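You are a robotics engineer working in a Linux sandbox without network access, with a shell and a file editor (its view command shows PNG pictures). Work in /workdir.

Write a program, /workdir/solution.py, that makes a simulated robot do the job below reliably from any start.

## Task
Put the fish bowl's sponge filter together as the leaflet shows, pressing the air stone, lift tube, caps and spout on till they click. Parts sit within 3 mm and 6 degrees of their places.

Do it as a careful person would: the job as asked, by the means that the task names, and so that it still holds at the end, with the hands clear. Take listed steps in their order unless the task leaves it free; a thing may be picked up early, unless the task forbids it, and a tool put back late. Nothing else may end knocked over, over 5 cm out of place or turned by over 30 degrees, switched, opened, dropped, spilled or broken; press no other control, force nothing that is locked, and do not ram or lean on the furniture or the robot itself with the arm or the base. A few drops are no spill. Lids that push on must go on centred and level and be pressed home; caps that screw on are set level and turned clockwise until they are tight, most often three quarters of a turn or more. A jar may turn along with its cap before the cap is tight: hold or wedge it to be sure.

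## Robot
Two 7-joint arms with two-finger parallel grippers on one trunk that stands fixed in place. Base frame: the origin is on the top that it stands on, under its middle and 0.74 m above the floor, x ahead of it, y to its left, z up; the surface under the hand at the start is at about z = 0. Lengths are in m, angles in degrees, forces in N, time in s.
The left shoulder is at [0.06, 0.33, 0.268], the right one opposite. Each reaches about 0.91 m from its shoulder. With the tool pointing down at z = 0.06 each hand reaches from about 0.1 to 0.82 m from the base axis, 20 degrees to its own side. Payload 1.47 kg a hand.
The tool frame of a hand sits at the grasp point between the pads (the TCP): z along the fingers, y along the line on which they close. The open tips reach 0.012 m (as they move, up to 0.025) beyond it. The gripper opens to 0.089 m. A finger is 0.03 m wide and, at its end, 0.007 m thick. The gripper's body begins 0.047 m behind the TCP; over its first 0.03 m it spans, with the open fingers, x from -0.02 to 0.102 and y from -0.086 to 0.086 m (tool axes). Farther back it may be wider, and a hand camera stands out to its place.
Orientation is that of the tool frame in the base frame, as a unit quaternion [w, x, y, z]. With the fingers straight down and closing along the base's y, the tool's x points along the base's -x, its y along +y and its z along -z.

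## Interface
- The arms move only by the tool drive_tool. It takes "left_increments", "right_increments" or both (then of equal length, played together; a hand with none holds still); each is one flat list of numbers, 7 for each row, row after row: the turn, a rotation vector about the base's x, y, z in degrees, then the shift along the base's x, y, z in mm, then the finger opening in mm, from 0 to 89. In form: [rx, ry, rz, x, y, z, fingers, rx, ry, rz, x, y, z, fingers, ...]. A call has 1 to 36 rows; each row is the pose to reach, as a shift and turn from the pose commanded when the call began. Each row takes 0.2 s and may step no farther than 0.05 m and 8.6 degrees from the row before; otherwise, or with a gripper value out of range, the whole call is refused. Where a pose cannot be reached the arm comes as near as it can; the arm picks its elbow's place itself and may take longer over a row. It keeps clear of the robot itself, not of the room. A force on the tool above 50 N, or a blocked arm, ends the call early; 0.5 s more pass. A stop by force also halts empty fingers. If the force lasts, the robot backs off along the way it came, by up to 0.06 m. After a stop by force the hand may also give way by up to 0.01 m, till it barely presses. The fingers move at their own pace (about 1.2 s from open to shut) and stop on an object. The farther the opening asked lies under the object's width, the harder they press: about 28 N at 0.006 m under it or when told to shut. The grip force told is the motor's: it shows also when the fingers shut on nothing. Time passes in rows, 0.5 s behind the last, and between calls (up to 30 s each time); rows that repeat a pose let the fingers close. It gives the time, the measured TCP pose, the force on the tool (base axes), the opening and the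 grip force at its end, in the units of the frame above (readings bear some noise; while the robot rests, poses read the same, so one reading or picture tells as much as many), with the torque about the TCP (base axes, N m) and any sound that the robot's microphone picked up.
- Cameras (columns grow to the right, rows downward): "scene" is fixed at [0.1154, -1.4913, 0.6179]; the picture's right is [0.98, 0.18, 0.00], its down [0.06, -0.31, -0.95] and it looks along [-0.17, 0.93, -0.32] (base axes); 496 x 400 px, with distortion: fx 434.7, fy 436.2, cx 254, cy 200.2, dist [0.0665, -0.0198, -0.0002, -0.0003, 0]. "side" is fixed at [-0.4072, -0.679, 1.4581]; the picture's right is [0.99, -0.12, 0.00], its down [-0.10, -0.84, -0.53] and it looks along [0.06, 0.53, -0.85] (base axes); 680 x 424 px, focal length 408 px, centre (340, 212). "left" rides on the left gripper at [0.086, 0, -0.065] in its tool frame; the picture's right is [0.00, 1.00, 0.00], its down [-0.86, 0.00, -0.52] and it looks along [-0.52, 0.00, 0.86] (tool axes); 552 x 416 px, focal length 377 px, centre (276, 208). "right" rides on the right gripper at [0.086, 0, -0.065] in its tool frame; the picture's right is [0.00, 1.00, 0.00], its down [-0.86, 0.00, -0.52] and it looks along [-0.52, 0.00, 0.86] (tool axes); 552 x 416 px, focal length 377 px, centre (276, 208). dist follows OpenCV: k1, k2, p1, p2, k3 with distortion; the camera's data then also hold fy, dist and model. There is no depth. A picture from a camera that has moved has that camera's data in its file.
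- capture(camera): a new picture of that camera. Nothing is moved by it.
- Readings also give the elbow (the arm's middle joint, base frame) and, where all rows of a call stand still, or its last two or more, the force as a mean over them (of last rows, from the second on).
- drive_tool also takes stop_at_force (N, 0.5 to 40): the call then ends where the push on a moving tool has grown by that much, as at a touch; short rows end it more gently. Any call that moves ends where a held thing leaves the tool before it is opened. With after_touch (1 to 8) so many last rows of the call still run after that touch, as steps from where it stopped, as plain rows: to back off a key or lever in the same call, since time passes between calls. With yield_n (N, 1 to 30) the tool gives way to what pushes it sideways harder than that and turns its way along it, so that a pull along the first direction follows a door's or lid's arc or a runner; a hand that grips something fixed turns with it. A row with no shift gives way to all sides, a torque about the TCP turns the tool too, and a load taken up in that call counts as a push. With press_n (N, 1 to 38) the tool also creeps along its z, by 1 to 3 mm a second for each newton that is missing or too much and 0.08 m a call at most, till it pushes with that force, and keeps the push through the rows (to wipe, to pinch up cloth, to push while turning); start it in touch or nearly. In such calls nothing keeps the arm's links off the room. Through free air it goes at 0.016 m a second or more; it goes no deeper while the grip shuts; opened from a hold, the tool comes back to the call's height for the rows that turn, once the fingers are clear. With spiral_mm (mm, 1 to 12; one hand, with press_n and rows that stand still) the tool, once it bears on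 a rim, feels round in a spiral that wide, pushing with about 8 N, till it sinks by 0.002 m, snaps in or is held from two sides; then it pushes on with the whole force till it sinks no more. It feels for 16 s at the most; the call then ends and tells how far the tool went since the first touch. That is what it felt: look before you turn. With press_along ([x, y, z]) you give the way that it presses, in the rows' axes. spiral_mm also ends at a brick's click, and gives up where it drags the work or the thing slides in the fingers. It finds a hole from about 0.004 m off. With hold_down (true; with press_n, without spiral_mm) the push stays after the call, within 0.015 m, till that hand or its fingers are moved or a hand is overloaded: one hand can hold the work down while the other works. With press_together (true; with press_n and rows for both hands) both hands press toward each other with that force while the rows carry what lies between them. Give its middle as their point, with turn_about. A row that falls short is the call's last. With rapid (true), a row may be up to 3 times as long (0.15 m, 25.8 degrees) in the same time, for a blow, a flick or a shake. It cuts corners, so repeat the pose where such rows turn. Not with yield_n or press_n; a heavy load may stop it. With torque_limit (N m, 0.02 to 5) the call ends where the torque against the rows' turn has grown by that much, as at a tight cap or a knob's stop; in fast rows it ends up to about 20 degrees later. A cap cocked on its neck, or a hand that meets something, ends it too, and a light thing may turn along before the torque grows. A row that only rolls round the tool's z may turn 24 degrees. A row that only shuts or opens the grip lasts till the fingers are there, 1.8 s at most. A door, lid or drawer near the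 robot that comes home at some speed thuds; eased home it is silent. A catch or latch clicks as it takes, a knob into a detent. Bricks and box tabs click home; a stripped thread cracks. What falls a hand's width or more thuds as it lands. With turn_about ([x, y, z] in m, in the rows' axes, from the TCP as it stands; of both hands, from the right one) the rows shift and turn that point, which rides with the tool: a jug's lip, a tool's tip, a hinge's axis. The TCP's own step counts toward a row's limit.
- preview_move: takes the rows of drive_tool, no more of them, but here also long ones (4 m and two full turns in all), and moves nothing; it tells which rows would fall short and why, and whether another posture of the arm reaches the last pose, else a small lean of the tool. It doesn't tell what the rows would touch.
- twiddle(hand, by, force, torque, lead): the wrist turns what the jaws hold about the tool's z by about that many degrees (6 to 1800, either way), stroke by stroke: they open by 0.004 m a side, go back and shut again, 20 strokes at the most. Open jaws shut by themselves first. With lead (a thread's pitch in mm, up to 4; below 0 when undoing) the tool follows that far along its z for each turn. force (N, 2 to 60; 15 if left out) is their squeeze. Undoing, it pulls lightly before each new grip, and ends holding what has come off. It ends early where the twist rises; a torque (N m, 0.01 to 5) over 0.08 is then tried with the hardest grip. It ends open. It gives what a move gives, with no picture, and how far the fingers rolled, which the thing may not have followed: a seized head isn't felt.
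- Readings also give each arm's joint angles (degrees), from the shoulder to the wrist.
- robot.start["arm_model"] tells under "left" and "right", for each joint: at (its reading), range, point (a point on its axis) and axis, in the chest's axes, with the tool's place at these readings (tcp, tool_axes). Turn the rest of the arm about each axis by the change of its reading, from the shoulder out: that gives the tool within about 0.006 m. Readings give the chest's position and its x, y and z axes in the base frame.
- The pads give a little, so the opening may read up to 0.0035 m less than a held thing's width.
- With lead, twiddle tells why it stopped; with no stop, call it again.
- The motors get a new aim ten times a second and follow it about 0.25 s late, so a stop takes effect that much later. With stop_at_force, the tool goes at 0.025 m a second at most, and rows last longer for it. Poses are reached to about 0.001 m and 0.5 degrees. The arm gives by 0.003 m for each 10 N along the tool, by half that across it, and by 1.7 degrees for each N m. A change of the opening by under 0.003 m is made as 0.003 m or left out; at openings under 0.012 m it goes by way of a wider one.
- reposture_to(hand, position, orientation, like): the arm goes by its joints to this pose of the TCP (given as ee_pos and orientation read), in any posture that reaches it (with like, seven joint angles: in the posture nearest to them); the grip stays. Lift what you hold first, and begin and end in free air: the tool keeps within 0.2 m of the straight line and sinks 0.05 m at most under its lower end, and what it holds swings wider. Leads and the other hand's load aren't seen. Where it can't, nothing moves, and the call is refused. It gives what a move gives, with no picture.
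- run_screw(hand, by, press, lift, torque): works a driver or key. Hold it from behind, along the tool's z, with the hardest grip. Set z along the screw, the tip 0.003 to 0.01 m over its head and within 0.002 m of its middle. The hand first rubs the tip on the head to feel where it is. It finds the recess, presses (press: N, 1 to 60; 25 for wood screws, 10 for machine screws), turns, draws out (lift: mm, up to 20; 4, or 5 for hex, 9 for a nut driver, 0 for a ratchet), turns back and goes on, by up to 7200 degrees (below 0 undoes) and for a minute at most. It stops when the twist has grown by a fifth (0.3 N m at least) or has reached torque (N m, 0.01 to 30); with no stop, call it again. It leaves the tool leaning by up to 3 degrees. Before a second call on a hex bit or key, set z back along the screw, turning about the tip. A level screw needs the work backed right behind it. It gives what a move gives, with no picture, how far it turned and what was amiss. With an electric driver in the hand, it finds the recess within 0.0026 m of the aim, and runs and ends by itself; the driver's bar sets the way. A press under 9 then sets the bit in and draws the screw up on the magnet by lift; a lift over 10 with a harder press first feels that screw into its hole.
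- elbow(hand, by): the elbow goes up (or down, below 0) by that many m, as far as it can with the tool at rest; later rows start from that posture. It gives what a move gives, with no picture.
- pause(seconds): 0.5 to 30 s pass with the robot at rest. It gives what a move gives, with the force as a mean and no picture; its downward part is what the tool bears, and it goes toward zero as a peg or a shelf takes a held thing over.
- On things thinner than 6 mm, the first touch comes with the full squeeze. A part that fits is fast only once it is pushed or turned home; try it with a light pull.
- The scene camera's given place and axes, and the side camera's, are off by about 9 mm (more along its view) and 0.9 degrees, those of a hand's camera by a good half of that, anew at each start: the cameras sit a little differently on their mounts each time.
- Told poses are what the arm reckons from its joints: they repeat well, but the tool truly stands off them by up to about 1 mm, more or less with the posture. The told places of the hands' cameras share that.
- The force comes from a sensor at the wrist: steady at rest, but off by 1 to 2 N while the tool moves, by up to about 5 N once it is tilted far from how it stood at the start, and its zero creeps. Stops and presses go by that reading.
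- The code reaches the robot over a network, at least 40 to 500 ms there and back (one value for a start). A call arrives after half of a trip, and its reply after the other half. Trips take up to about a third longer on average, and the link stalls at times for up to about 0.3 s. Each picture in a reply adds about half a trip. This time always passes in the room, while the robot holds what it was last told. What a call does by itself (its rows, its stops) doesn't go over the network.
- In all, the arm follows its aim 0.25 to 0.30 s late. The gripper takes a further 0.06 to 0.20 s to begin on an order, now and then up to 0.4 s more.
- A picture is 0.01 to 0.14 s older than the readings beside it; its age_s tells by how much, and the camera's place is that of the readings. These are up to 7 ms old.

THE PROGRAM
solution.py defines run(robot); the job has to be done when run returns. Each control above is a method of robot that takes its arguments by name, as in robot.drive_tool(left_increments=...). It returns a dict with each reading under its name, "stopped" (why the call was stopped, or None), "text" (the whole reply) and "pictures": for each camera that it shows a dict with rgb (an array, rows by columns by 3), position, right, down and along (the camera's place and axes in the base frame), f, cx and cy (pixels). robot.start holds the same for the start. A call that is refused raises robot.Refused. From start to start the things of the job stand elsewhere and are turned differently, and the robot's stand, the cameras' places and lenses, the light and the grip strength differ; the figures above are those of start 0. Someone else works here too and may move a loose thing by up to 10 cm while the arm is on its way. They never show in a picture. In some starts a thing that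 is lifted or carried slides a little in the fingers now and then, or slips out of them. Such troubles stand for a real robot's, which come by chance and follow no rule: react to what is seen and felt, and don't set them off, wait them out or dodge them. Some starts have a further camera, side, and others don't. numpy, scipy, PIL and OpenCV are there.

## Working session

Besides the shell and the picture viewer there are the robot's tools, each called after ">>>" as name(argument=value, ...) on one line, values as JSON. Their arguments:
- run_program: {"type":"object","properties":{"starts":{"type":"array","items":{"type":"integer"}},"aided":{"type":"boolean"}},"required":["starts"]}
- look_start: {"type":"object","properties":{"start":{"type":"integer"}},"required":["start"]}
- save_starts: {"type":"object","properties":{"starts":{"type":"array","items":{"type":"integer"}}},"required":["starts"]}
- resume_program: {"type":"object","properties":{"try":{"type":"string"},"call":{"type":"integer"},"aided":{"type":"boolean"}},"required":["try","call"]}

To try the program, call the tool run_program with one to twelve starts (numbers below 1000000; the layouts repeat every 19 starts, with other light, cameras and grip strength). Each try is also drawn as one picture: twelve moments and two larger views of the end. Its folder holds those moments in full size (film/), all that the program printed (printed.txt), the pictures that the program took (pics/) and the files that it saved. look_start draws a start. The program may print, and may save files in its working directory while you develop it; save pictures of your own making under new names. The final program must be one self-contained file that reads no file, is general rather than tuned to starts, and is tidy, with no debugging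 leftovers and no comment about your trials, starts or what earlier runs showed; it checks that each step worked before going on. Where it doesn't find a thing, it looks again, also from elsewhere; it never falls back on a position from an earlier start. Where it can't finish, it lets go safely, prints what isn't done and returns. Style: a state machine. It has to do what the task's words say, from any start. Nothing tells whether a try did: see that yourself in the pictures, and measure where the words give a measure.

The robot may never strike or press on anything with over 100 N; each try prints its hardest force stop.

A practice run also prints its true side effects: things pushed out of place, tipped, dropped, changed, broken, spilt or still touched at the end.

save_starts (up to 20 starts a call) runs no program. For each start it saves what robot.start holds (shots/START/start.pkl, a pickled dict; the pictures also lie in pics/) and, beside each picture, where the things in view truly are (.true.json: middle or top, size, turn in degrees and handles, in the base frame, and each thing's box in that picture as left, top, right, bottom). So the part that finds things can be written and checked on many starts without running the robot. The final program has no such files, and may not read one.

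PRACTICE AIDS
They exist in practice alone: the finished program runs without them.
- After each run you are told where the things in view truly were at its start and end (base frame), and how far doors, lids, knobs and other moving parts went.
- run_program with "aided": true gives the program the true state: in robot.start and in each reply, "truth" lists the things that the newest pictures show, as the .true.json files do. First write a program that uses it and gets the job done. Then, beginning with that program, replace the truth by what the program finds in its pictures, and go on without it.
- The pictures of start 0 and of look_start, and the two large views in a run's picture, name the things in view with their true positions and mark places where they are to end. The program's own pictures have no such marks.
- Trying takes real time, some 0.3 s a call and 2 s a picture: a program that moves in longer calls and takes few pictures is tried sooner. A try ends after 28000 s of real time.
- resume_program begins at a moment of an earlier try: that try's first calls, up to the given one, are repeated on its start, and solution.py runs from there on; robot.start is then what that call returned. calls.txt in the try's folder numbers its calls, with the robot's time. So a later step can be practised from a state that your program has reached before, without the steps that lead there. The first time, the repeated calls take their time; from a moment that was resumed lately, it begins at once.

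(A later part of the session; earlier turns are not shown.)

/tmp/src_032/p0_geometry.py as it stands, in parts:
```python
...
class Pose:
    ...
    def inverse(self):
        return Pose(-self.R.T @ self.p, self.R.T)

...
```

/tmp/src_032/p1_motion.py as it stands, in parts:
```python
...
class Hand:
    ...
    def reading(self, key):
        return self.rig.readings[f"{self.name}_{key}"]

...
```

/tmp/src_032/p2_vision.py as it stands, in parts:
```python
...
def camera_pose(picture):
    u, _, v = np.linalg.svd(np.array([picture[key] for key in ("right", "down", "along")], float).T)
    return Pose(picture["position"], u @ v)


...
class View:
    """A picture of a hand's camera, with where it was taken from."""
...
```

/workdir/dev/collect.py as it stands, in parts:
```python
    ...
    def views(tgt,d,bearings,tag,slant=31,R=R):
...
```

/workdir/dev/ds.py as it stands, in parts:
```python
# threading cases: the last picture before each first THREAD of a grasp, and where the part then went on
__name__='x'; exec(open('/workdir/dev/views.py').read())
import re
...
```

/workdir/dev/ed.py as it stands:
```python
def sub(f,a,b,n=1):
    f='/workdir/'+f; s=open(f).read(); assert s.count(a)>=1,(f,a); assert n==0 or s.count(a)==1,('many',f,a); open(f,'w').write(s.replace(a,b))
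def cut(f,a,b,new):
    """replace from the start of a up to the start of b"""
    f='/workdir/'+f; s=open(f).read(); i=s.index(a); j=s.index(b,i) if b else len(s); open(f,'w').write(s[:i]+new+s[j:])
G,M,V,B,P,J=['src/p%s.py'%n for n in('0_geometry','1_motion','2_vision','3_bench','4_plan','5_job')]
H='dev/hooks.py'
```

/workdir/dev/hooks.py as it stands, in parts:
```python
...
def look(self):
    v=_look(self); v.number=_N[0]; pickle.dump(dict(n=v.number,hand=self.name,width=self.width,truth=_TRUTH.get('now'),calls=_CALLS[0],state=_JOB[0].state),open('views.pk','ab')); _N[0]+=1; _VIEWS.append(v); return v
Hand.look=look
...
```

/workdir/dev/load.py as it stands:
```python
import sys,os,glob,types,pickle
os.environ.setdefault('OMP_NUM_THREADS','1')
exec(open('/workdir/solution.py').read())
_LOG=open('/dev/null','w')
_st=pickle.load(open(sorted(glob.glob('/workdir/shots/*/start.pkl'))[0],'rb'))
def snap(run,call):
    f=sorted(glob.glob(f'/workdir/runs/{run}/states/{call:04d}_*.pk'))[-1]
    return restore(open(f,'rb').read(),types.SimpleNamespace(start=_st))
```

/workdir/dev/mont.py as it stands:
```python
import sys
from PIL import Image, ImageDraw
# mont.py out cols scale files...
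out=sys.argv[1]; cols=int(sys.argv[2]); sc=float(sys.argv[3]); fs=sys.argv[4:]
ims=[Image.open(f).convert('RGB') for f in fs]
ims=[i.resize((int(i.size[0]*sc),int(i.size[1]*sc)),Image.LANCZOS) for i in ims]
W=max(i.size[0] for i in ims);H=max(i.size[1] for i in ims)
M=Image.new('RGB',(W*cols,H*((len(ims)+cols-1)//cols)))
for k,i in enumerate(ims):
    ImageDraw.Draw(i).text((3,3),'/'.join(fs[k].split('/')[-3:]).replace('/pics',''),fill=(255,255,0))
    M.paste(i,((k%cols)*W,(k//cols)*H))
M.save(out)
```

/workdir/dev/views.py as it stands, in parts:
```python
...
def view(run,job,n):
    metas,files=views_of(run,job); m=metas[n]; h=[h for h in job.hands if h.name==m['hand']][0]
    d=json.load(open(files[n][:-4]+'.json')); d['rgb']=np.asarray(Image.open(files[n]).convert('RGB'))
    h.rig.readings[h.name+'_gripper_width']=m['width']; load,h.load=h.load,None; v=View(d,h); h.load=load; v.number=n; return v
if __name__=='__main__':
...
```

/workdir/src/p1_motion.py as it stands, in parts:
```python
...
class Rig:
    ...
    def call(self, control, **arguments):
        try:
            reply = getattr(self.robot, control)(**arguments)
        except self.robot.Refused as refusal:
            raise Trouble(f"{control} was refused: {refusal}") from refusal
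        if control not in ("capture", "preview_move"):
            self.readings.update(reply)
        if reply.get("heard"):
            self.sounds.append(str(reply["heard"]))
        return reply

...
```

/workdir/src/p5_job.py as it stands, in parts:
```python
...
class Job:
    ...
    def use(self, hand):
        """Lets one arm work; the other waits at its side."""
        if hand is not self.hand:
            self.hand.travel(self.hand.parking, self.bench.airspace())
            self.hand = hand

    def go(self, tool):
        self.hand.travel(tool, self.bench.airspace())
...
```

```bash
cd /workdir; cat > /tmp/e.py <<'E'
exec(open('/workdir/dev/ed.py').read())
sub(M,'''        if control not in ("capture", "preview_move"):''','''        if control != "preview_move":''')
sub(V,'''        self.hand = hand
        self.tool = camera_pose(picture) @ hand.told_mount.inverse()
''','''        self.hand, self.tool = hand, hand.pose
''')
sub(H,"width=self.width,truth","width=self.width,ee=self.reading('ee_pos'),quat=self.reading('orientation'),truth")
sub('dev/views.py',"load,h.load=h.load,None; v=View(d,h); h.load=load;","load,h.load=h.load,None; t=camera_pose(d)@h.told_mount.inverse(); h.rig.readings[h.name+'_ee_pos']=m.get('ee',t.p); h.rig.readings[h.name+'_orientation']=m.get('quat',np.roll(Rotation.from_matrix(t.R).as_quat(),1)); v=View(d,h); h.load=load;")
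E
python3 /tmp/e.py; cat dev/slid.py; cat dev/brief.py; cat dev/pecks.py; OMP_NUM_THREADS=1 python3 dev/slid.py 026 031 032 | tail -60
```

```text
# held part: error against the truth at each ALIGN, and the slide that was measured
import re,sys,glob,numpy as np
for f in sorted(sum([glob.glob(f'/workdir/runs/{a}_start*/log.txt') for a in sys.argv[1:]],[])):
    L=open(f).read().split('\n'); s=f.split('/')[3]
    for i,l in enumerate(L):
        if l.startswith('ALIGN'): kind=l.split('] ')[1]; call=re.search(r'call (\d+)',l)[1]; k0=i
        if l.strip().startswith('target') and L[i+1].strip().startswith('truth'):
            hm=np.array(eval(re.search(r'mid (\[.*?\])',l)[1])); tr=eval(L[i+1].strip()[6:])
            if not tr: continue
            tr=min(tr,key=lambda t:np.linalg.norm(t[0]-hm)); e=tr[0]-hm
            fits=[x for x in L[k0:i] if x.strip().startswith('fit '+kind)]
            big=[x for x in fits[:4] if np.abs(eval(re.search(r'd (\[.*?\])',x)[1])).max()>3.5 and float(x.split('sup ')[1][:4])>float(fits[0].split('sup ')[1][:4])+.1]
            if kind!='spout' and (np.abs(e).max()>3.2 or tr[1]>5 and tr[1]<175) or big: print(s,call,kind,'err',e.round(1),'tilt',tr[1],' ; '.join(x[x.index('sup')+4:].replace(', ',',') for x in fits[:3]))
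# brief.py RUN from_call to_call : the log without the moves
import sys,re
on=False
for l in open(f'/workdir/runs/{sys.argv[1]}/log.txt'):
    m=re.match(r'[A-Z_]+  \[t \d+ call (\d+)',l)
    if m: on=int(sys.argv[2])<=int(m[1])<=int(sys.argv[3])
    if on and not re.match(r'\s+(#|reposture|overlap|preview)',l) and not ('nofit' in sys.argv and l.startswith('    fit')): print(l.rstrip().replace(', ',',').replace('    ',' ')[:170])
import re,sys,glob,collections
res=collections.defaultdict(list)
for f in sorted(glob.glob(f'/workdir/runs/{sys.argv[1]}_start*/log.txt')):
    s=f.split('start')[1].split('/')[0]; L=open(f).read().split('\n'); plan=''
    for i,l in enumerate(L):
        if l.strip().startswith('plan '): m=re.search(r'plan (.).*lean \d+/(\d+)',l); plan=m[1]+m[2]
        if l.startswith('THREAD'):
            kind=l.split('] ')[1]; j=i+1
            while not re.match('[A-Z]',L[j]): j+=1
            blk=L[i:j]; ups=sum('d[0.0, 0.0, 3.0]' in x for x in blk); sp=any('spiral' in x for x in blk)
            k=j
            while k<len(L) and not re.match('CHOOSE|RECOVER|END',L[k]): k+=1
            txt='\n'.join(L[i:k]); res[kind].append(f"{s}{plan}:{ups}{'S' if sp else ''}{'P'*txt.count('PUSH')}{'!' if 'TROUBLE' in txt else ''}")
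for k,v in res.items(): print(k,' '.join(v))
026_start0 471 cap err [-0.2 -0.6 -1.7] tilt 14 0.71 d [-0.8,0.4,-0.0] r [-0.1,-0.7,-0.0] ; 0.73 d [-0.8,0.4,-0.0] r [-0.1,-0.7,-0.0] ; 0.72 d [-0.8,0.4,-0.1] r [-0.1,-1.0,0.0]
026_start13 156 air stone err [-1.2 -2.2 -0.2] tilt 7 0.85 d [0.0,0.1,-0.0] r [-0.0,0.3,0.0]
026_start13 664 cap err [-0.4 -0.7  0.1] tilt 13 0.51 d [-0.7,-0.4,-0.2] r [0.1,-2.4,-0.0] ; 0.54 d [-0.8,-0.4,-0.2] r [0.1,-2.4,-0.0] ; 0.37 d [0.7,-0.5,-1.6] r [-0.1,-2.5,0.0]
026_start3 444 fine sponge err [ 0.4 -2.4  0.8] tilt 2 0.50 d [-2.3,0.0,0.2] r [0.4,-1.3,-0.2] ; 0.43 d [-2.3,0.0,0.2] r [0.3,-1.2,-0.2] ; 0.86 d [-3.8,0.1,2.3] r [-0.0,-5.0,0.3]
026_start6 241 strainer tube err [0.1 3.6 0.6] tilt 2 0.79 d [-0.3,-0.1,-0.1] r [-0.2,0.4,-0.0] ; 0.71 d [-1.1,-0.1,-0.2] r [-0.1,1.5,-0.0] ; 0.70 d [-0.6,-0.1,-5.2] r [-0.3,4.3,0.0]
026_start6 444 fine sponge err [0.5 2.3 0.9] tilt 1 0.55 d [-1.4,0.4,0.2] r [-0.5,0.1,0.1] ; 0.82 d [-3.4,-0.1,0.8] r [0.4,-2.7,-0.0] ; 0.85 d [-3.7,-0.1,1.1] r [0.5,-3.4,-0.1]
026_start9 561 cap err [-0.9  2.8 -3. ] tilt 13 0.42 d [1.2,0.2,0.0] r [0.0,-0.3,-0.0] ; 0.38 d [1.2,0.3,0.0] r [0.0,-0.4,-0.0] ; 0.50 d [-1.3,0.4,2.5] r [-0.0,-3.9,0.0]
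031_start19 116 lift tube err [ 26.3 -81.  -74.9] tilt 0 
031_start19 316 strainer tube err [-24.8  69.1 -65.2] tilt 0 
031_start20 187 lift tube err [ 11.3 -29.9 -64.9] tilt 0 
031_start20 299 strainer tube err [-23.3  59.4 -71. ] tilt 0 
031_start22 157 lift tube err [  5.8 -25.3 -62.1] tilt 0 
031_start22 243 strainer tube err [ 30.   74.2 -44.1] tilt 0 
031_start22 247 strainer tube err [ -0.5   1.7 -36.5] tilt 0 0.57 d [-0.7,-0.6,-0.2] r [0.4,1.4,-0.0] ; 0.58 d [-0.7,-0.6,-0.2] r [0.5,1.4,-0.0] ; 0.55 d [1.7,-0.4,-6.0] r [0.3,20.0,-0.1]
031_start22 323 strainer tube err [  0.2   1.7 -34.8] tilt 0 0.66 d [-0.9,-0.6,-0.0] r [-0.1,1.1,0.0] ; 0.71 d [-2.4,-0.7,-0.0] r [0.0,0.8,-0.0] ; 0.52 d [-0.2,-0.1,-5.7] r [-0.2,19.4,0.1]
031_start24 140 lift tube err [  8.5 -23.2 -63.9] tilt 0 
031_start24 221 strainer tube err [-10.7  23.4 -59.3] tilt 0 
032_start40 360 coarse sponge err [ 0.7 -1.8  0.7] tilt 0 0.55 d [-2.1,0.1,-0.0] r [-0.1,-1.0,-0.1] ; 0.67 d [-3.9,-0.1,0.9] r [-0.2,0.1,-0.1] ; 0.86 d [-4.7,-0.1,2.0] r [-0.1,-1.4,-0.2]
032_start40 460 cap err [-0.1  1.3 -0.4] tilt 8 0.51 d [-1.7,-0.5,0.2] r [0.3,-0.3,0.0] ; 0.51 d [-1.8,-0.4,0.3] r [0.3,-0.2,0.0] ; 0.68 d [-3.4,-0.4,1.9] r [0.4,-2.7,0.0]
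032_start43 488 cap err [-50.7  36.9 -88.8] tilt 0 
032_start45 652 cap err [ 0.5 -0.1 -3.4] tilt 14 0.51 d [-0.4,-0.2,-0.1] r [0.1,0.2,-0.1] ; 0.48 d [-0.4,-0.2,-0.1] r [0.1,0.2,-0.1] ; 0.55 d [2.4,-0.3,1.5] r [0.4,17.5,-0.3]
032_start47 497 fine sponge err [0.4 0.4 0.2] tilt 24 0.69 d [0.4,0.2,-0.2] r [0.1,0.0,0.0] ; 0.68 d [-0.6,-0.0,0.1] r [-0.1,1.1,0.0] ; 1.00 d [-5.4,0.1,3.7] r [-0.1,23.9,0.1]
032_start48 399 coarse sponge err [ 0.2 -0.2 -0.7] tilt 1 0.34 d [1.0,-0.1,-0.1] r [-0.0,0.3,-0.0] ; 0.57 d [4.4,0.1,0.9] r [0.1,3.8,0.0] ; 1.00 d [2.6,0.0,3.4] r [0.1,1.3,-0.0]
032_start49 627 cap err [0.9 0.6 0.4] tilt 12 0.52 d [1.3,0.0,0.1] r [-0.0,0.2,-0.0] ; 0.51 d [1.3,0.1,0.1] r [-0.1,0.2,-0.0] ; 1.00 d [-0.7,-0.1,2.9] r [-0.1,-12.4,-0.0]
032_start50 620 cap err [-0.2 -0.1 -0.4] tilt 1 0.59 d [-1.8,0.1,0.5] r [0.1,0.1,-0.0] ; 0.53 d [-2.0,0.2,0.4] r [-0.1,-0.9,0.0] ; 0.70 d [6.6,-0.5,-11.7] r [0.1,-14.0,-0.0]
032_start51 370 coarse sponge err [ 0.2 -1.1  0.1] tilt 1 0.53 d [0.6,-0.0,-0.2] r [-0.0,1.0,0.1] ; 0.45 d [2.2,-0.1,0.4] r [-0.3,0.2,0.1] ; 0.81 d [2.6,-0.0,7.1] r [-0.0,-2.6,0.1]
032_start51 448 fine sponge err [  2.4 -26.8 -63.9] tilt 0 
```

```bash
cd /workdir; for s in 62 63 65 60 58; do echo == $s; cat runs/033_start$s/printed.txt | uniq -c | head -24; done
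```

```text
== 62
      1 set_down: the left arm was stopped on its way
      1 recover: the air stone is no longer between the fingers
      1 air stone fitted
      1 align: the left arm was stopped on its way
      1 recover: the lift tube is no longer between the fingers
      2 inspect: the lift tube is not where it was seen
      1 not done: lift tube, strainer tube, strainer tube, coarse sponge, coarse sponge, fine sponge, fine sponge, cap, cap, spout
== 63
      1 pick: the hand was stopped as it rose
      1 recover: the air stone is no longer between the fingers
      1 pick: the grip on the air stone is 2 mm wide
      5 nudge: the fingers can't get at the air stone
      1 nudge: the left arm finds no way there
      4 nudge: the fingers can't get at the air stone
      1 nudge: the left arm finds no way there
      8 nudge: the fingers can't get at the air stone
      1 not done: air stone, lift tube, strainer tube, strainer tube, coarse sponge, coarse sponge, fine sponge, fine sponge, cap, cap, spout
== 65
      1 align: the left arm was stopped on its way
      1 recover: the air stone is no longer between the fingers
      2 inspect: the air stone is not where it was seen
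     18 nudge: the fingers can't get at the air stone
      1 not done: air stone, lift tube, strainer tube, strainer tube, coarse sponge, coarse sponge, fine sponge, fine sponge, cap, cap, spout
== 60
      1 pick: the hand was stopped as it rose
      1 recover: the air stone is no longer between the fingers
      1 air stone fitted
      1 align: the left arm was stopped on its way
      1 recover: the lift tube is no longer between the fingers
      1 lift tube fitted
      1 pick: the hand was stopped as it rose
      1 recover: the strainer tube is no longer between the fingers
      2 strainer tube fitted
      1 pick: the hand was stopped as it rose
      1 align: the coarse sponge is no longer between the fingers
      1 check: the coarse sponge is not in its place
      2 coarse sponge fitted
      1 pick: the hand was stopped as it rose
      1 thread: the fine sponge does not go on
      2 fine sponge fitted
      1 pick: the hand was stopped as it rose
      2 cap fitted
      1 align: the left arm was stopped on its way
      1 recover: the spout is no longer between the fingers
      1 set_down: something is on the spot that looked free
     26 recover: there is no room to put the spout down
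      1 there is no room to put the spout down
      1 not done: spout
== 58
      1 set_down: the left arm was stopped on its way
      1 recover: the air stone is no longer between the fingers
      1 pick: the fingers met something on their way round the air stone
      1 air stone fitted
      1 pick: the hand was stopped as it rose
      1 lift tube fitted
      1 pick: the hand was stopped as it rose
      1 recover: the strainer tube is no longer between the fingers
      1 strainer tube fitted
      1 thread: the strainer tube does not go on
      1 strainer tube fitted
      1 coarse sponge fitted
      1 pick: the hand was stopped as it rose
      1 align: the coarse sponge is no longer between the fingers
      1 check: the coarse sponge is not in its place
      1 coarse sponge fitted
      1 pick: the hand was stopped as it rose
      1 recover: the fine sponge is no longer between the fingers
      2 fine sponge fitted
      1 pick: the hand was stopped as it rose
      1 recover: the cap is no longer between the fingers
      2 cap fitted
      1 align: the right arm was stopped on its way
      1 recover: the spout is no longer between the fingers
```

```bash
cd /workdir; python3 dev/brief.py 033_start65 60 175 nofit | head -70; python3 dev/brief.py 033_start63 60 175 nofit | head -60
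```

```text
SET_DOWN  [t 128 call 69 pic 16 left] air stone
 truth [([410.0,-196.0,74.0],90,-62.0)]
INSPECT  [t 143 call 76 pic 17 left] air stone
 locate air stone [415.4,-192.4,15.3] tilt 89 worth 0.85
 hollow 0.95
 hollow -0.04
 truth [([417.0,-194.0,14.0],90,-60.0)]
PLAN  [t 162 call 89 pic 21 left] air stone
 plan left SEAT cost 3.7 g1.3 w10+14 lean 50/40 yaw -149/60 fall 0 held [-6.9,-0.0,26.0] cpu 0.3
PICK  [t 162 call 89 pic 21 left] air stone
ALIGN  [t 186 call 103 pic 22 left] air stone
   PRACTICE DROP at [386.0,-106.0,150.0]
  TROUBLE the left arm was stopped on its way
 target [378.3,27.2,41.0] held mid [393.8,-89.4,130.1]
 truth [([417.0,-194.0,14.0],90,-60.0)]
RECOVER  [t 192 call 105 pic 22 left] air stone
  TROUBLE the air stone is no longer between the fingers
RECOVER  [t 192 call 106 pic 23 left] air stone
SURVEY  [t 192 call 106 pic 23 left] air stone
SORT_OUT  [t 210 call 117 pic 26 right] air stone
 loose [('strain',[0.41,0.13]),('strain',[0.35,0.13]),('lift t',[0.41,-0.08]),('coarse',[0.31,-0.04]),('coarse',[0.38,0.19]),('fine s',[0.45,-0.13]),('fine s',[0.25,-0.2]
CHOOSE  [t 210 call 117 pic 26 right] air stone
INSPECT  [t 210 call 117 pic 26 right] air stone
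 locate air stone [395.1,-64.7,15.6] tilt 89 worth 0.66
 hollow 0.35
 hollow 0.64
 truth [([397.0,-66.0,14.0],90,-23.0)]
PLAN  [t 232 call 130 pic 30 right] air stone
NUDGE  [t 232 call 130 pic 30 right] air stone
INSPECT  [t 279 call 144 pic 30 left] air stone
 locate air stone [404.8,-51.7,14.1] tilt 91 worth 0.21
  TROUBLE the air stone is not where it was seen
 truth [([398.0,-65.0,14.0],90,-17.0)]
RECOVER  [t 288 call 151 pic 32 left] air stone
SURVEY  [t 288 call 151 pic 32 left] air stone
SORT_OUT  [t 309 call 165 pic 35 right] air stone
 loose [('strain',[0.42,0.13]),('strain',[0.36,0.13]),('lift t',[0.42,-0.08]),('coarse',[0.38,0.19]),('coarse',[0.31,-0.03]),('fine s',[0.45,-0.13]),('fine s',[0.25,-0.2]
CHOOSE  [t 309 call 165 pic 35 right] air stone
INSPECT  [t 309 call 165 pic 35 right] air stone
 locate air stone [396.1,-63.5,14.7] tilt 89 worth 0.71
 hollow 0.59
 hollow -0.35
 truth [([398.0,-65.0,14.0],90,-17.0)]
RECOVER  [t 126 call 65 pic 16 left] air stone
  TROUBLE the air stone is no longer between the fingers
RECOVER  [t 126 call 66 pic 17 left] air stone
SURVEY  [t 126 call 66 pic 17 left] air stone
SORT_OUT  [t 145 call 78 pic 20 right] air stone
 loose [('strain',[0.42,0.13]),('strain',[0.36,0.13]),('lift t',[0.42,-0.08]),('coarse',[0.27,0.22]),('coarse',[0.38,0.28]),('fine s',[0.49,-0.25]),('fine s',[0.23,0.12])
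CHOOSE  [t 145 call 78 pic 20 right] air stone
INSPECT  [t 145 call 78 pic 20 right] air stone
 locate air stone [243.5,-248.8,6.6] tilt 91 worth 0.84
 hollow 0.16
 hollow 0.38
 truth [([246.0,-249.0,5.0],90,164.0)]
PLAN  [t 194 call 98 pic 24 left] air stone
 plan left SEAT cost 6.4 g1.7 w10+14 lean 50/40 yaw 74/45 fall 0 held [-8.9,-0.0,24.5] cpu 11.0
PICK  [t 194 call 98 pic 24 left] air stone
  TROUBLE the grip on the air stone is 2 mm wide
RECOVER  [t 224 call 110 pic 25 left] air stone
SURVEY  [t 224 call 110 pic 25 left] air stone
SORT_OUT  [t 252 call 127 pic 28 right] air stone
 loose [('strain',[0.42,0.13]),('strain',[0.36,0.13]),('lift t',[0.42,-0.08]),('coarse',[0.27,0.22]),('coarse',[0.38,0.28]),('fine s',[0.23,0.12]),('fine s',[0.49,-0.25])
CHOOSE  [t 252 call 127 pic 28 right] air stone
INSPECT  [t 252 call 127 pic 28 right] air stone
 locate air stone [142.7,-301.1,3.9] tilt 84 worth 0.79
 hollow None
 hollow 0.03
 truth [([145.0,-302.0,5.0],90,163.0)]
PLAN  [t 280 call 141 pic 31 left] air stone
NUDGE  [t 280 call 141 pic 31 left] air stone
  TROUBLE the fingers can't get at the air stone
RECOVER  [t 280 call 141 pic 31 left] air stone
SURVEY  [t 280 call 141 pic 31 left] air stone
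SORT_OUT  [t 323 call 156 pic 34 right] air stone
 loose [('strain',[0.42,0.13]),('strain',[0.36,0.13]),('lift t',[0.42,-0.08]),('coarse',[0.27,0.22]),('coarse',[0.38,0.28]),('fine s',[0.49,-0.25]),('fine s',[0.23,0.12])
CHOOSE  [t 323 call 156 pic 34 right] air stone
INSPECT  [t 323 call 156 pic 34 right] air stone
 locate air stone [143.2,-301.1,4.9] tilt 89 worth 0.79
 hollow None
 hollow 0.03
 truth [([145.0,-302.0,5.0],90,163.0)]
PLAN  [t 348 call 167 pic 37 left] air stone
NUDGE  [t 348 call 167 pic 37 left] air stone
  TROUBLE the fingers can't get at the air stone
RECOVER  [t 348 call 167 pic 37 left] air stone
SURVEY  [t 348 call 167 pic 37 left] air stone
```

```bash
cd /workdir; grep -n -A12 "^PICK  \[t 194" runs/033_start63/log.txt | cut -c1-200; python3 dev/mont.py /tmp/m.png 3 0.8 runs/033_start63/ov/02{1,2,4}.jpg runs/033_start65/ov/0{26,30,35}.jpg
```

```text
85:PICK  [t 194 call 98 pic 24 left] air stone
86-    fit air stone 1 v [24] sup 1.00 d [1.1, 0.4, 0.1] r [-0.0, -0.0, -0.1]
87-      overlap air stone 0.90
88-      #105 n21 d[0.7, -0.8, -46.7] {'stop_at_force': 3.0} p [250.1, -235.3, 27.8] F [0.9, 0.1, -0.1] w24.1 g0.1   stopped in row 20 (left hand): FORCE tool got
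89-      #107 n3 d[0.0, 0.0, 0.0]  p [249.0, -235.2, 28.8] F [0.7, 0.0, -0.8] w2.5 g0.0   
90-      #109 n3 d[0.0, 0.0, 0.0]  p [249.0, -235.2, 28.7] F [0.8, 0.1, -1.0] w24.5 g0.2   
91-  TROUBLE the grip on the air stone is 2 mm wide
92-RECOVER  [t 224 call 110 pic 25 left] air stone
93-SURVEY  [t 224 call 110 pic 25 left] air stone
94-      reposture
95-      reposture
96-SORT_OUT  [t 252 call 127 pic 28 right] air stone
97-    fit foot 1 v [25, 26, 27] sup 0.84 d [0.3, 0.2, -1.0] r [-0.0, -0.0, -0.2]
```

View /tmp/m.png

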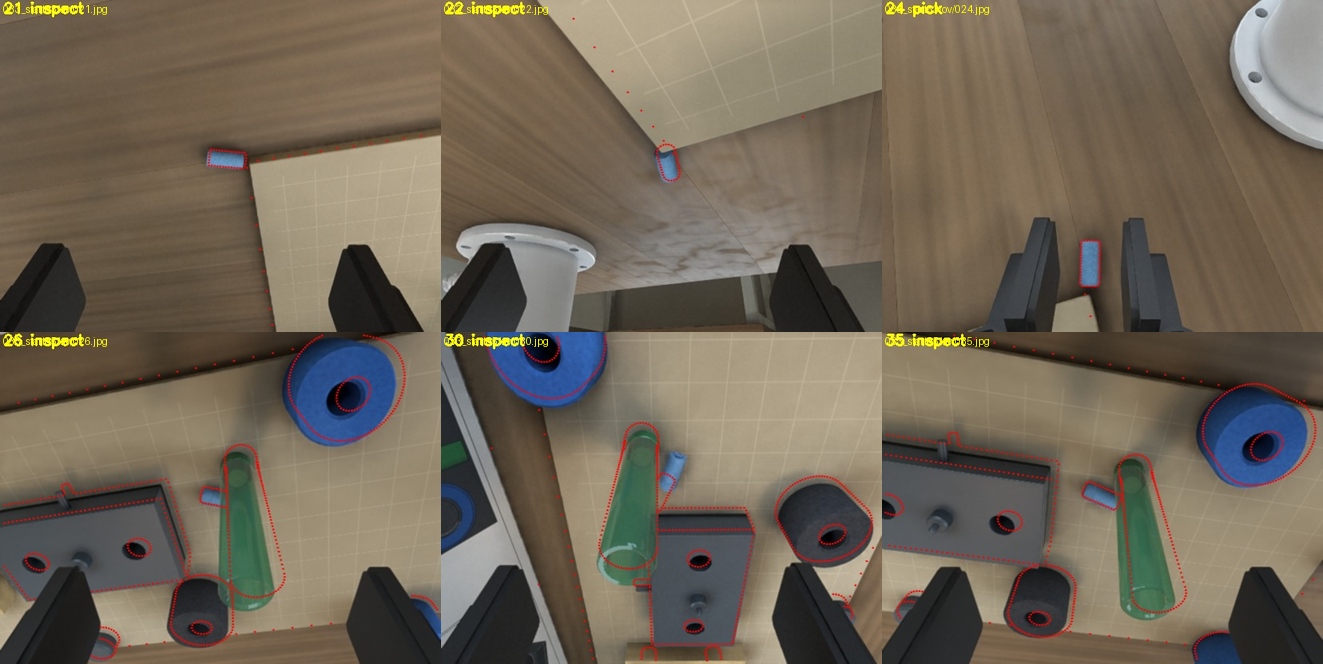

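```bash
cd /workdir; python3 dev/brief.py 033_start62 225 330 nofit | head -40 | cut -c1-150; echo ======; python3 dev/brief.py 033_start60 0 5000 nofit | grep -n -B14 -A8 "something is on" | cut -c1-170; echo =====; grep -n -B6 -A3 "force on the tool\|above 50\|backed" runs/033_start58/log.txt | cut -c1-220 | head -40
```

```text
SORT_OUT  [t 416 call 226 pic 46 right] lift tube
 loose [('strain',[0.36,0.13]),('strain',[0.3,0.13]),('coarse',[0.37,0.2]),('coarse',[0.25,0.28]),('fine s',[0.42,-0.25]),('fine s',[0.18,-0.09]),('sp
CHOOSE  [t 416 call 226 pic 46 right] lift tube
SEARCH  [t 416 call 226 pic 46 right] lift tube
SURVEY  [t 517 call 274 pic 58 left] lift tube
SORT_OUT  [t 536 call 288 pic 61 right] lift tube
 loose [('strain',[0.36,0.13]),('strain',[0.3,0.13]),('coarse',[0.37,0.2]),('coarse',[0.25,0.28]),('fine s',[0.42,-0.25]),('fine s',[0.18,-0.09]),('sp
CHOOSE  [t 536 call 288 pic 61 right] lift tube
SEARCH  [t 536 call 288 pic 61 right] lift tube
======
288-PLAN  [t 1523 call 796 pic 136 left] spout
289- plan left rest[0.19,-0.22]180 cost 24.6 g0.0 w26+14 lean 5/5 yaw -152/180 fall 0 held [-0.3,-0.0,16.8] cpu 16.3
290-PICK  [t 1523 call 796 pic 136 left] spout
291-SET_DOWN  [t 1561 call 809 pic 137 left] spout
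292- truth [([201.0,-215.0,83.0],180,-90.0)]
293-INSPECT  [t 1575 call 816 pic 138 left] spout
294- locate spout [188.8,-216.0,24.1] tilt 179 worth 0.84
295- hollow 0.39
296- hollow None
297- truth [([199.0,-216.0,23.0],180,-90.0)]
298-PLAN  [t 1583 call 822 pic 140 left] spout
299- plan left rest[0.19,-0.22]180 cost 25.6 g0.0 w26+14 lean 5/5 yaw -180/180 fall 0 held [-0.3,-0.0,16.8] cpu 15.2
300-PICK  [t 1583 call 822 pic 140 left] spout
301-SET_DOWN  [t 1616 call 830 pic 141 left] spout
302:  TROUBLE something is on the spot that looked free
303- truth [([200.0,-216.0,83.0],180,-90.0)]
304-RECOVER  [t 1627 call 837 pic 142 left] spout
305-  TROUBLE there is no room to put the spout down
306-RECOVER  [t 1627 call 838 pic 143 left] spout
307-  TROUBLE there is no room to put the spout down
308-RECOVER  [t 1627 call 839 pic 144 left] spout
309-  TROUBLE there is no room to put the spout down
310-RECOVER  [t 1627 call 840 pic 145 left] spout
=====
```

```bash
cd /workdir; python3 dev/brief.py 033_start62 150 226 nofit | grep -v "^CHOOSE\|^ loose" | head -30 | cut -c1-150; python3 dev/brief.py 033_start62 289 1000 nofit | grep -A3 "^INSPECT" | cut -c1-150;  echo ======; python3 dev/brief.py 033_start60 680 800 nofit | grep  "plan\|truth\|TROUB" | cut -c1-170; sed -n '/^SET_DOWN  \[t 1616/,/^RECOVER/p' runs/033_start60/log.txt | cut -c1-200;  echo =====; grep -n "stopped" runs/033_start58/log.txt | grep -v "FORCE" | cut -c1-260 | head
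```

```text
ALIGN  [t 291 call 157 pic 30 left] lift tube
   PRACTICE DROP at [331.0,23.0,180.0]
  TROUBLE the left arm was stopped on its way
 target [330.1,27.2,33.2] held mid [331.3,22.9,136.7]
 truth [([365.0,-80.0,58.0],0,-90.0)]
RECOVER  [t 300 call 160 pic 30 left] lift tube
  TROUBLE the lift tube is no longer between the fingers
RECOVER  [t 300 call 161 pic 31 left] lift tube
SURVEY  [t 300 call 161 pic 31 left] lift tube
SORT_OUT  [t 320 call 175 pic 34 right] lift tube
SEARCH  [t 320 call 175 pic 34 right] lift tube
INSPECT  [t 349 call 184 pic 36 left] lift tube
 locate lift tube [364.9,24.1,43.7] tilt 56 worth 0.14
  TROUBLE the lift tube is not where it was seen
 truth [([330.0,25.0,83.0],0,64.0)]
RECOVER  [t 361 call 191 pic 38 left] lift tube
SURVEY  [t 361 call 191 pic 38 left] lift tube
SORT_OUT  [t 389 call 208 pic 41 right] lift tube
INSPECT  [t 389 call 208 pic 41 right] lift tube
 locate lift tube [335.2,10.4,61.6] tilt 2 worth 0.23
  TROUBLE the lift tube is not where it was seen
 truth [([330.0,25.0,83.0],0,64.0)]
RECOVER  [t 403 call 214 pic 43 right] lift tube
SURVEY  [t 403 call 214 pic 43 right] lift tube
SORT_OUT  [t 416 call 226 pic 46 right] lift tube
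SEARCH  [t 416 call 226 pic 46 right] lift tube
======
 plan left SEAT cost 0.3 g0.1 w27+14 lean 0/0 yaw 0/75 fall 0 held [0.0,0.0,20.2] cpu 0.4
 truth [([279.0,9.0,105.0],0,180.0),([278.0,-57.0,145.0],0,-92.0)]
 truth [([279.0,9.0,105.0],0,180.0),([280.0,-58.0,105.0],0,-92.0)]
 truth [([240.0,-131.0,23.0],0,-111.0)]
 plan left SEAT cost 2.2 g0.1 w43+14 lean 5/5 yaw 69/90 fall 0 held [0.3,-8.6,19.5] cpu 0.3
  TROUBLE the left arm was stopped on its way
 truth [([240.0,-131.0,23.0],0,-111.0)]
  TROUBLE the spout is no longer between the fingers
 truth [([226.0,-53.0,23.0],180,-147.0)]
 plan left rest[0.19,-0.22]180 cost 30.0 g3.1 w43+14 lean 10/10 yaw 32/120 fall 0 held [-12.7,8.6,14.6] cpu 14.5
 truth [([197.0,-211.0,84.0],179,-60.0)]
 truth [([198.0,-212.0,23.0],180,-62.0)]
 plan left rest[0.19,-0.22]180 cost 24.6 g0.0 w26+14 lean 5/5 yaw -152/180 fall 0 held [-0.3,-0.0,16.8] cpu 16.3
SET_DOWN  [t 1616 call 830 pic 141 left] spout
    fit spout 1 v [141] sup 0.46 d [1.6, 0.0, 0.4] r [-0.1, 3.6, 0.8]
    fit spout 1 v [141] sup 0.52 d [2.5, 0.1, 0.2] r [0.1, -2.2, 0.1]
    fit spout 1 v [141] sup 0.52 d [2.2, 0.1, 0.4] r [0.2, -2.6, 0.3]
    fit spout 1 v [141] sup 0.54 d [3.3, 0.1, 0.8] r [0.2, 17.4, 0.3]
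    fit spout 1 v [141] sup 0.48 d [-1.5, -0.0, 0.7] r [-0.2, -3.9, 1.3]
    fit spout 1 v [141] sup 0.35 d [3.5, 0.1, -6.7] r [-0.4, -11.8, 2.6]
    fit spout 1 v [141] sup 0.73 d [-3.8, 0.0, 3.4] r [0.1, 15.2, 1.2]
      #836 n25 d[0.0, 0.3, -63.9] {'stop_at_force': 3.0} p [208.7, -215.6, 69.6] F [0.6, -0.5, -1.2] w26.0 g16.2   stopped in row 7 (left hand): FORCE tool got
  TROUBLE something is on the spot that looked free
    truth [([200.0, -216.0, 83.0], 180, -90.0)]
RECOVER  [t 1627 call 837 pic 142 left] spout
=====
42:  TROUBLE the left arm was stopped on its way
250:  TROUBLE the hand was stopped as it rose
338:  TROUBLE the hand was stopped as it rose
588:  TROUBLE the hand was stopped as it rose
751:  TROUBLE the hand was stopped as it rose
912:  TROUBLE the hand was stopped as it rose
1092:  TROUBLE the right arm was stopped on its way
```

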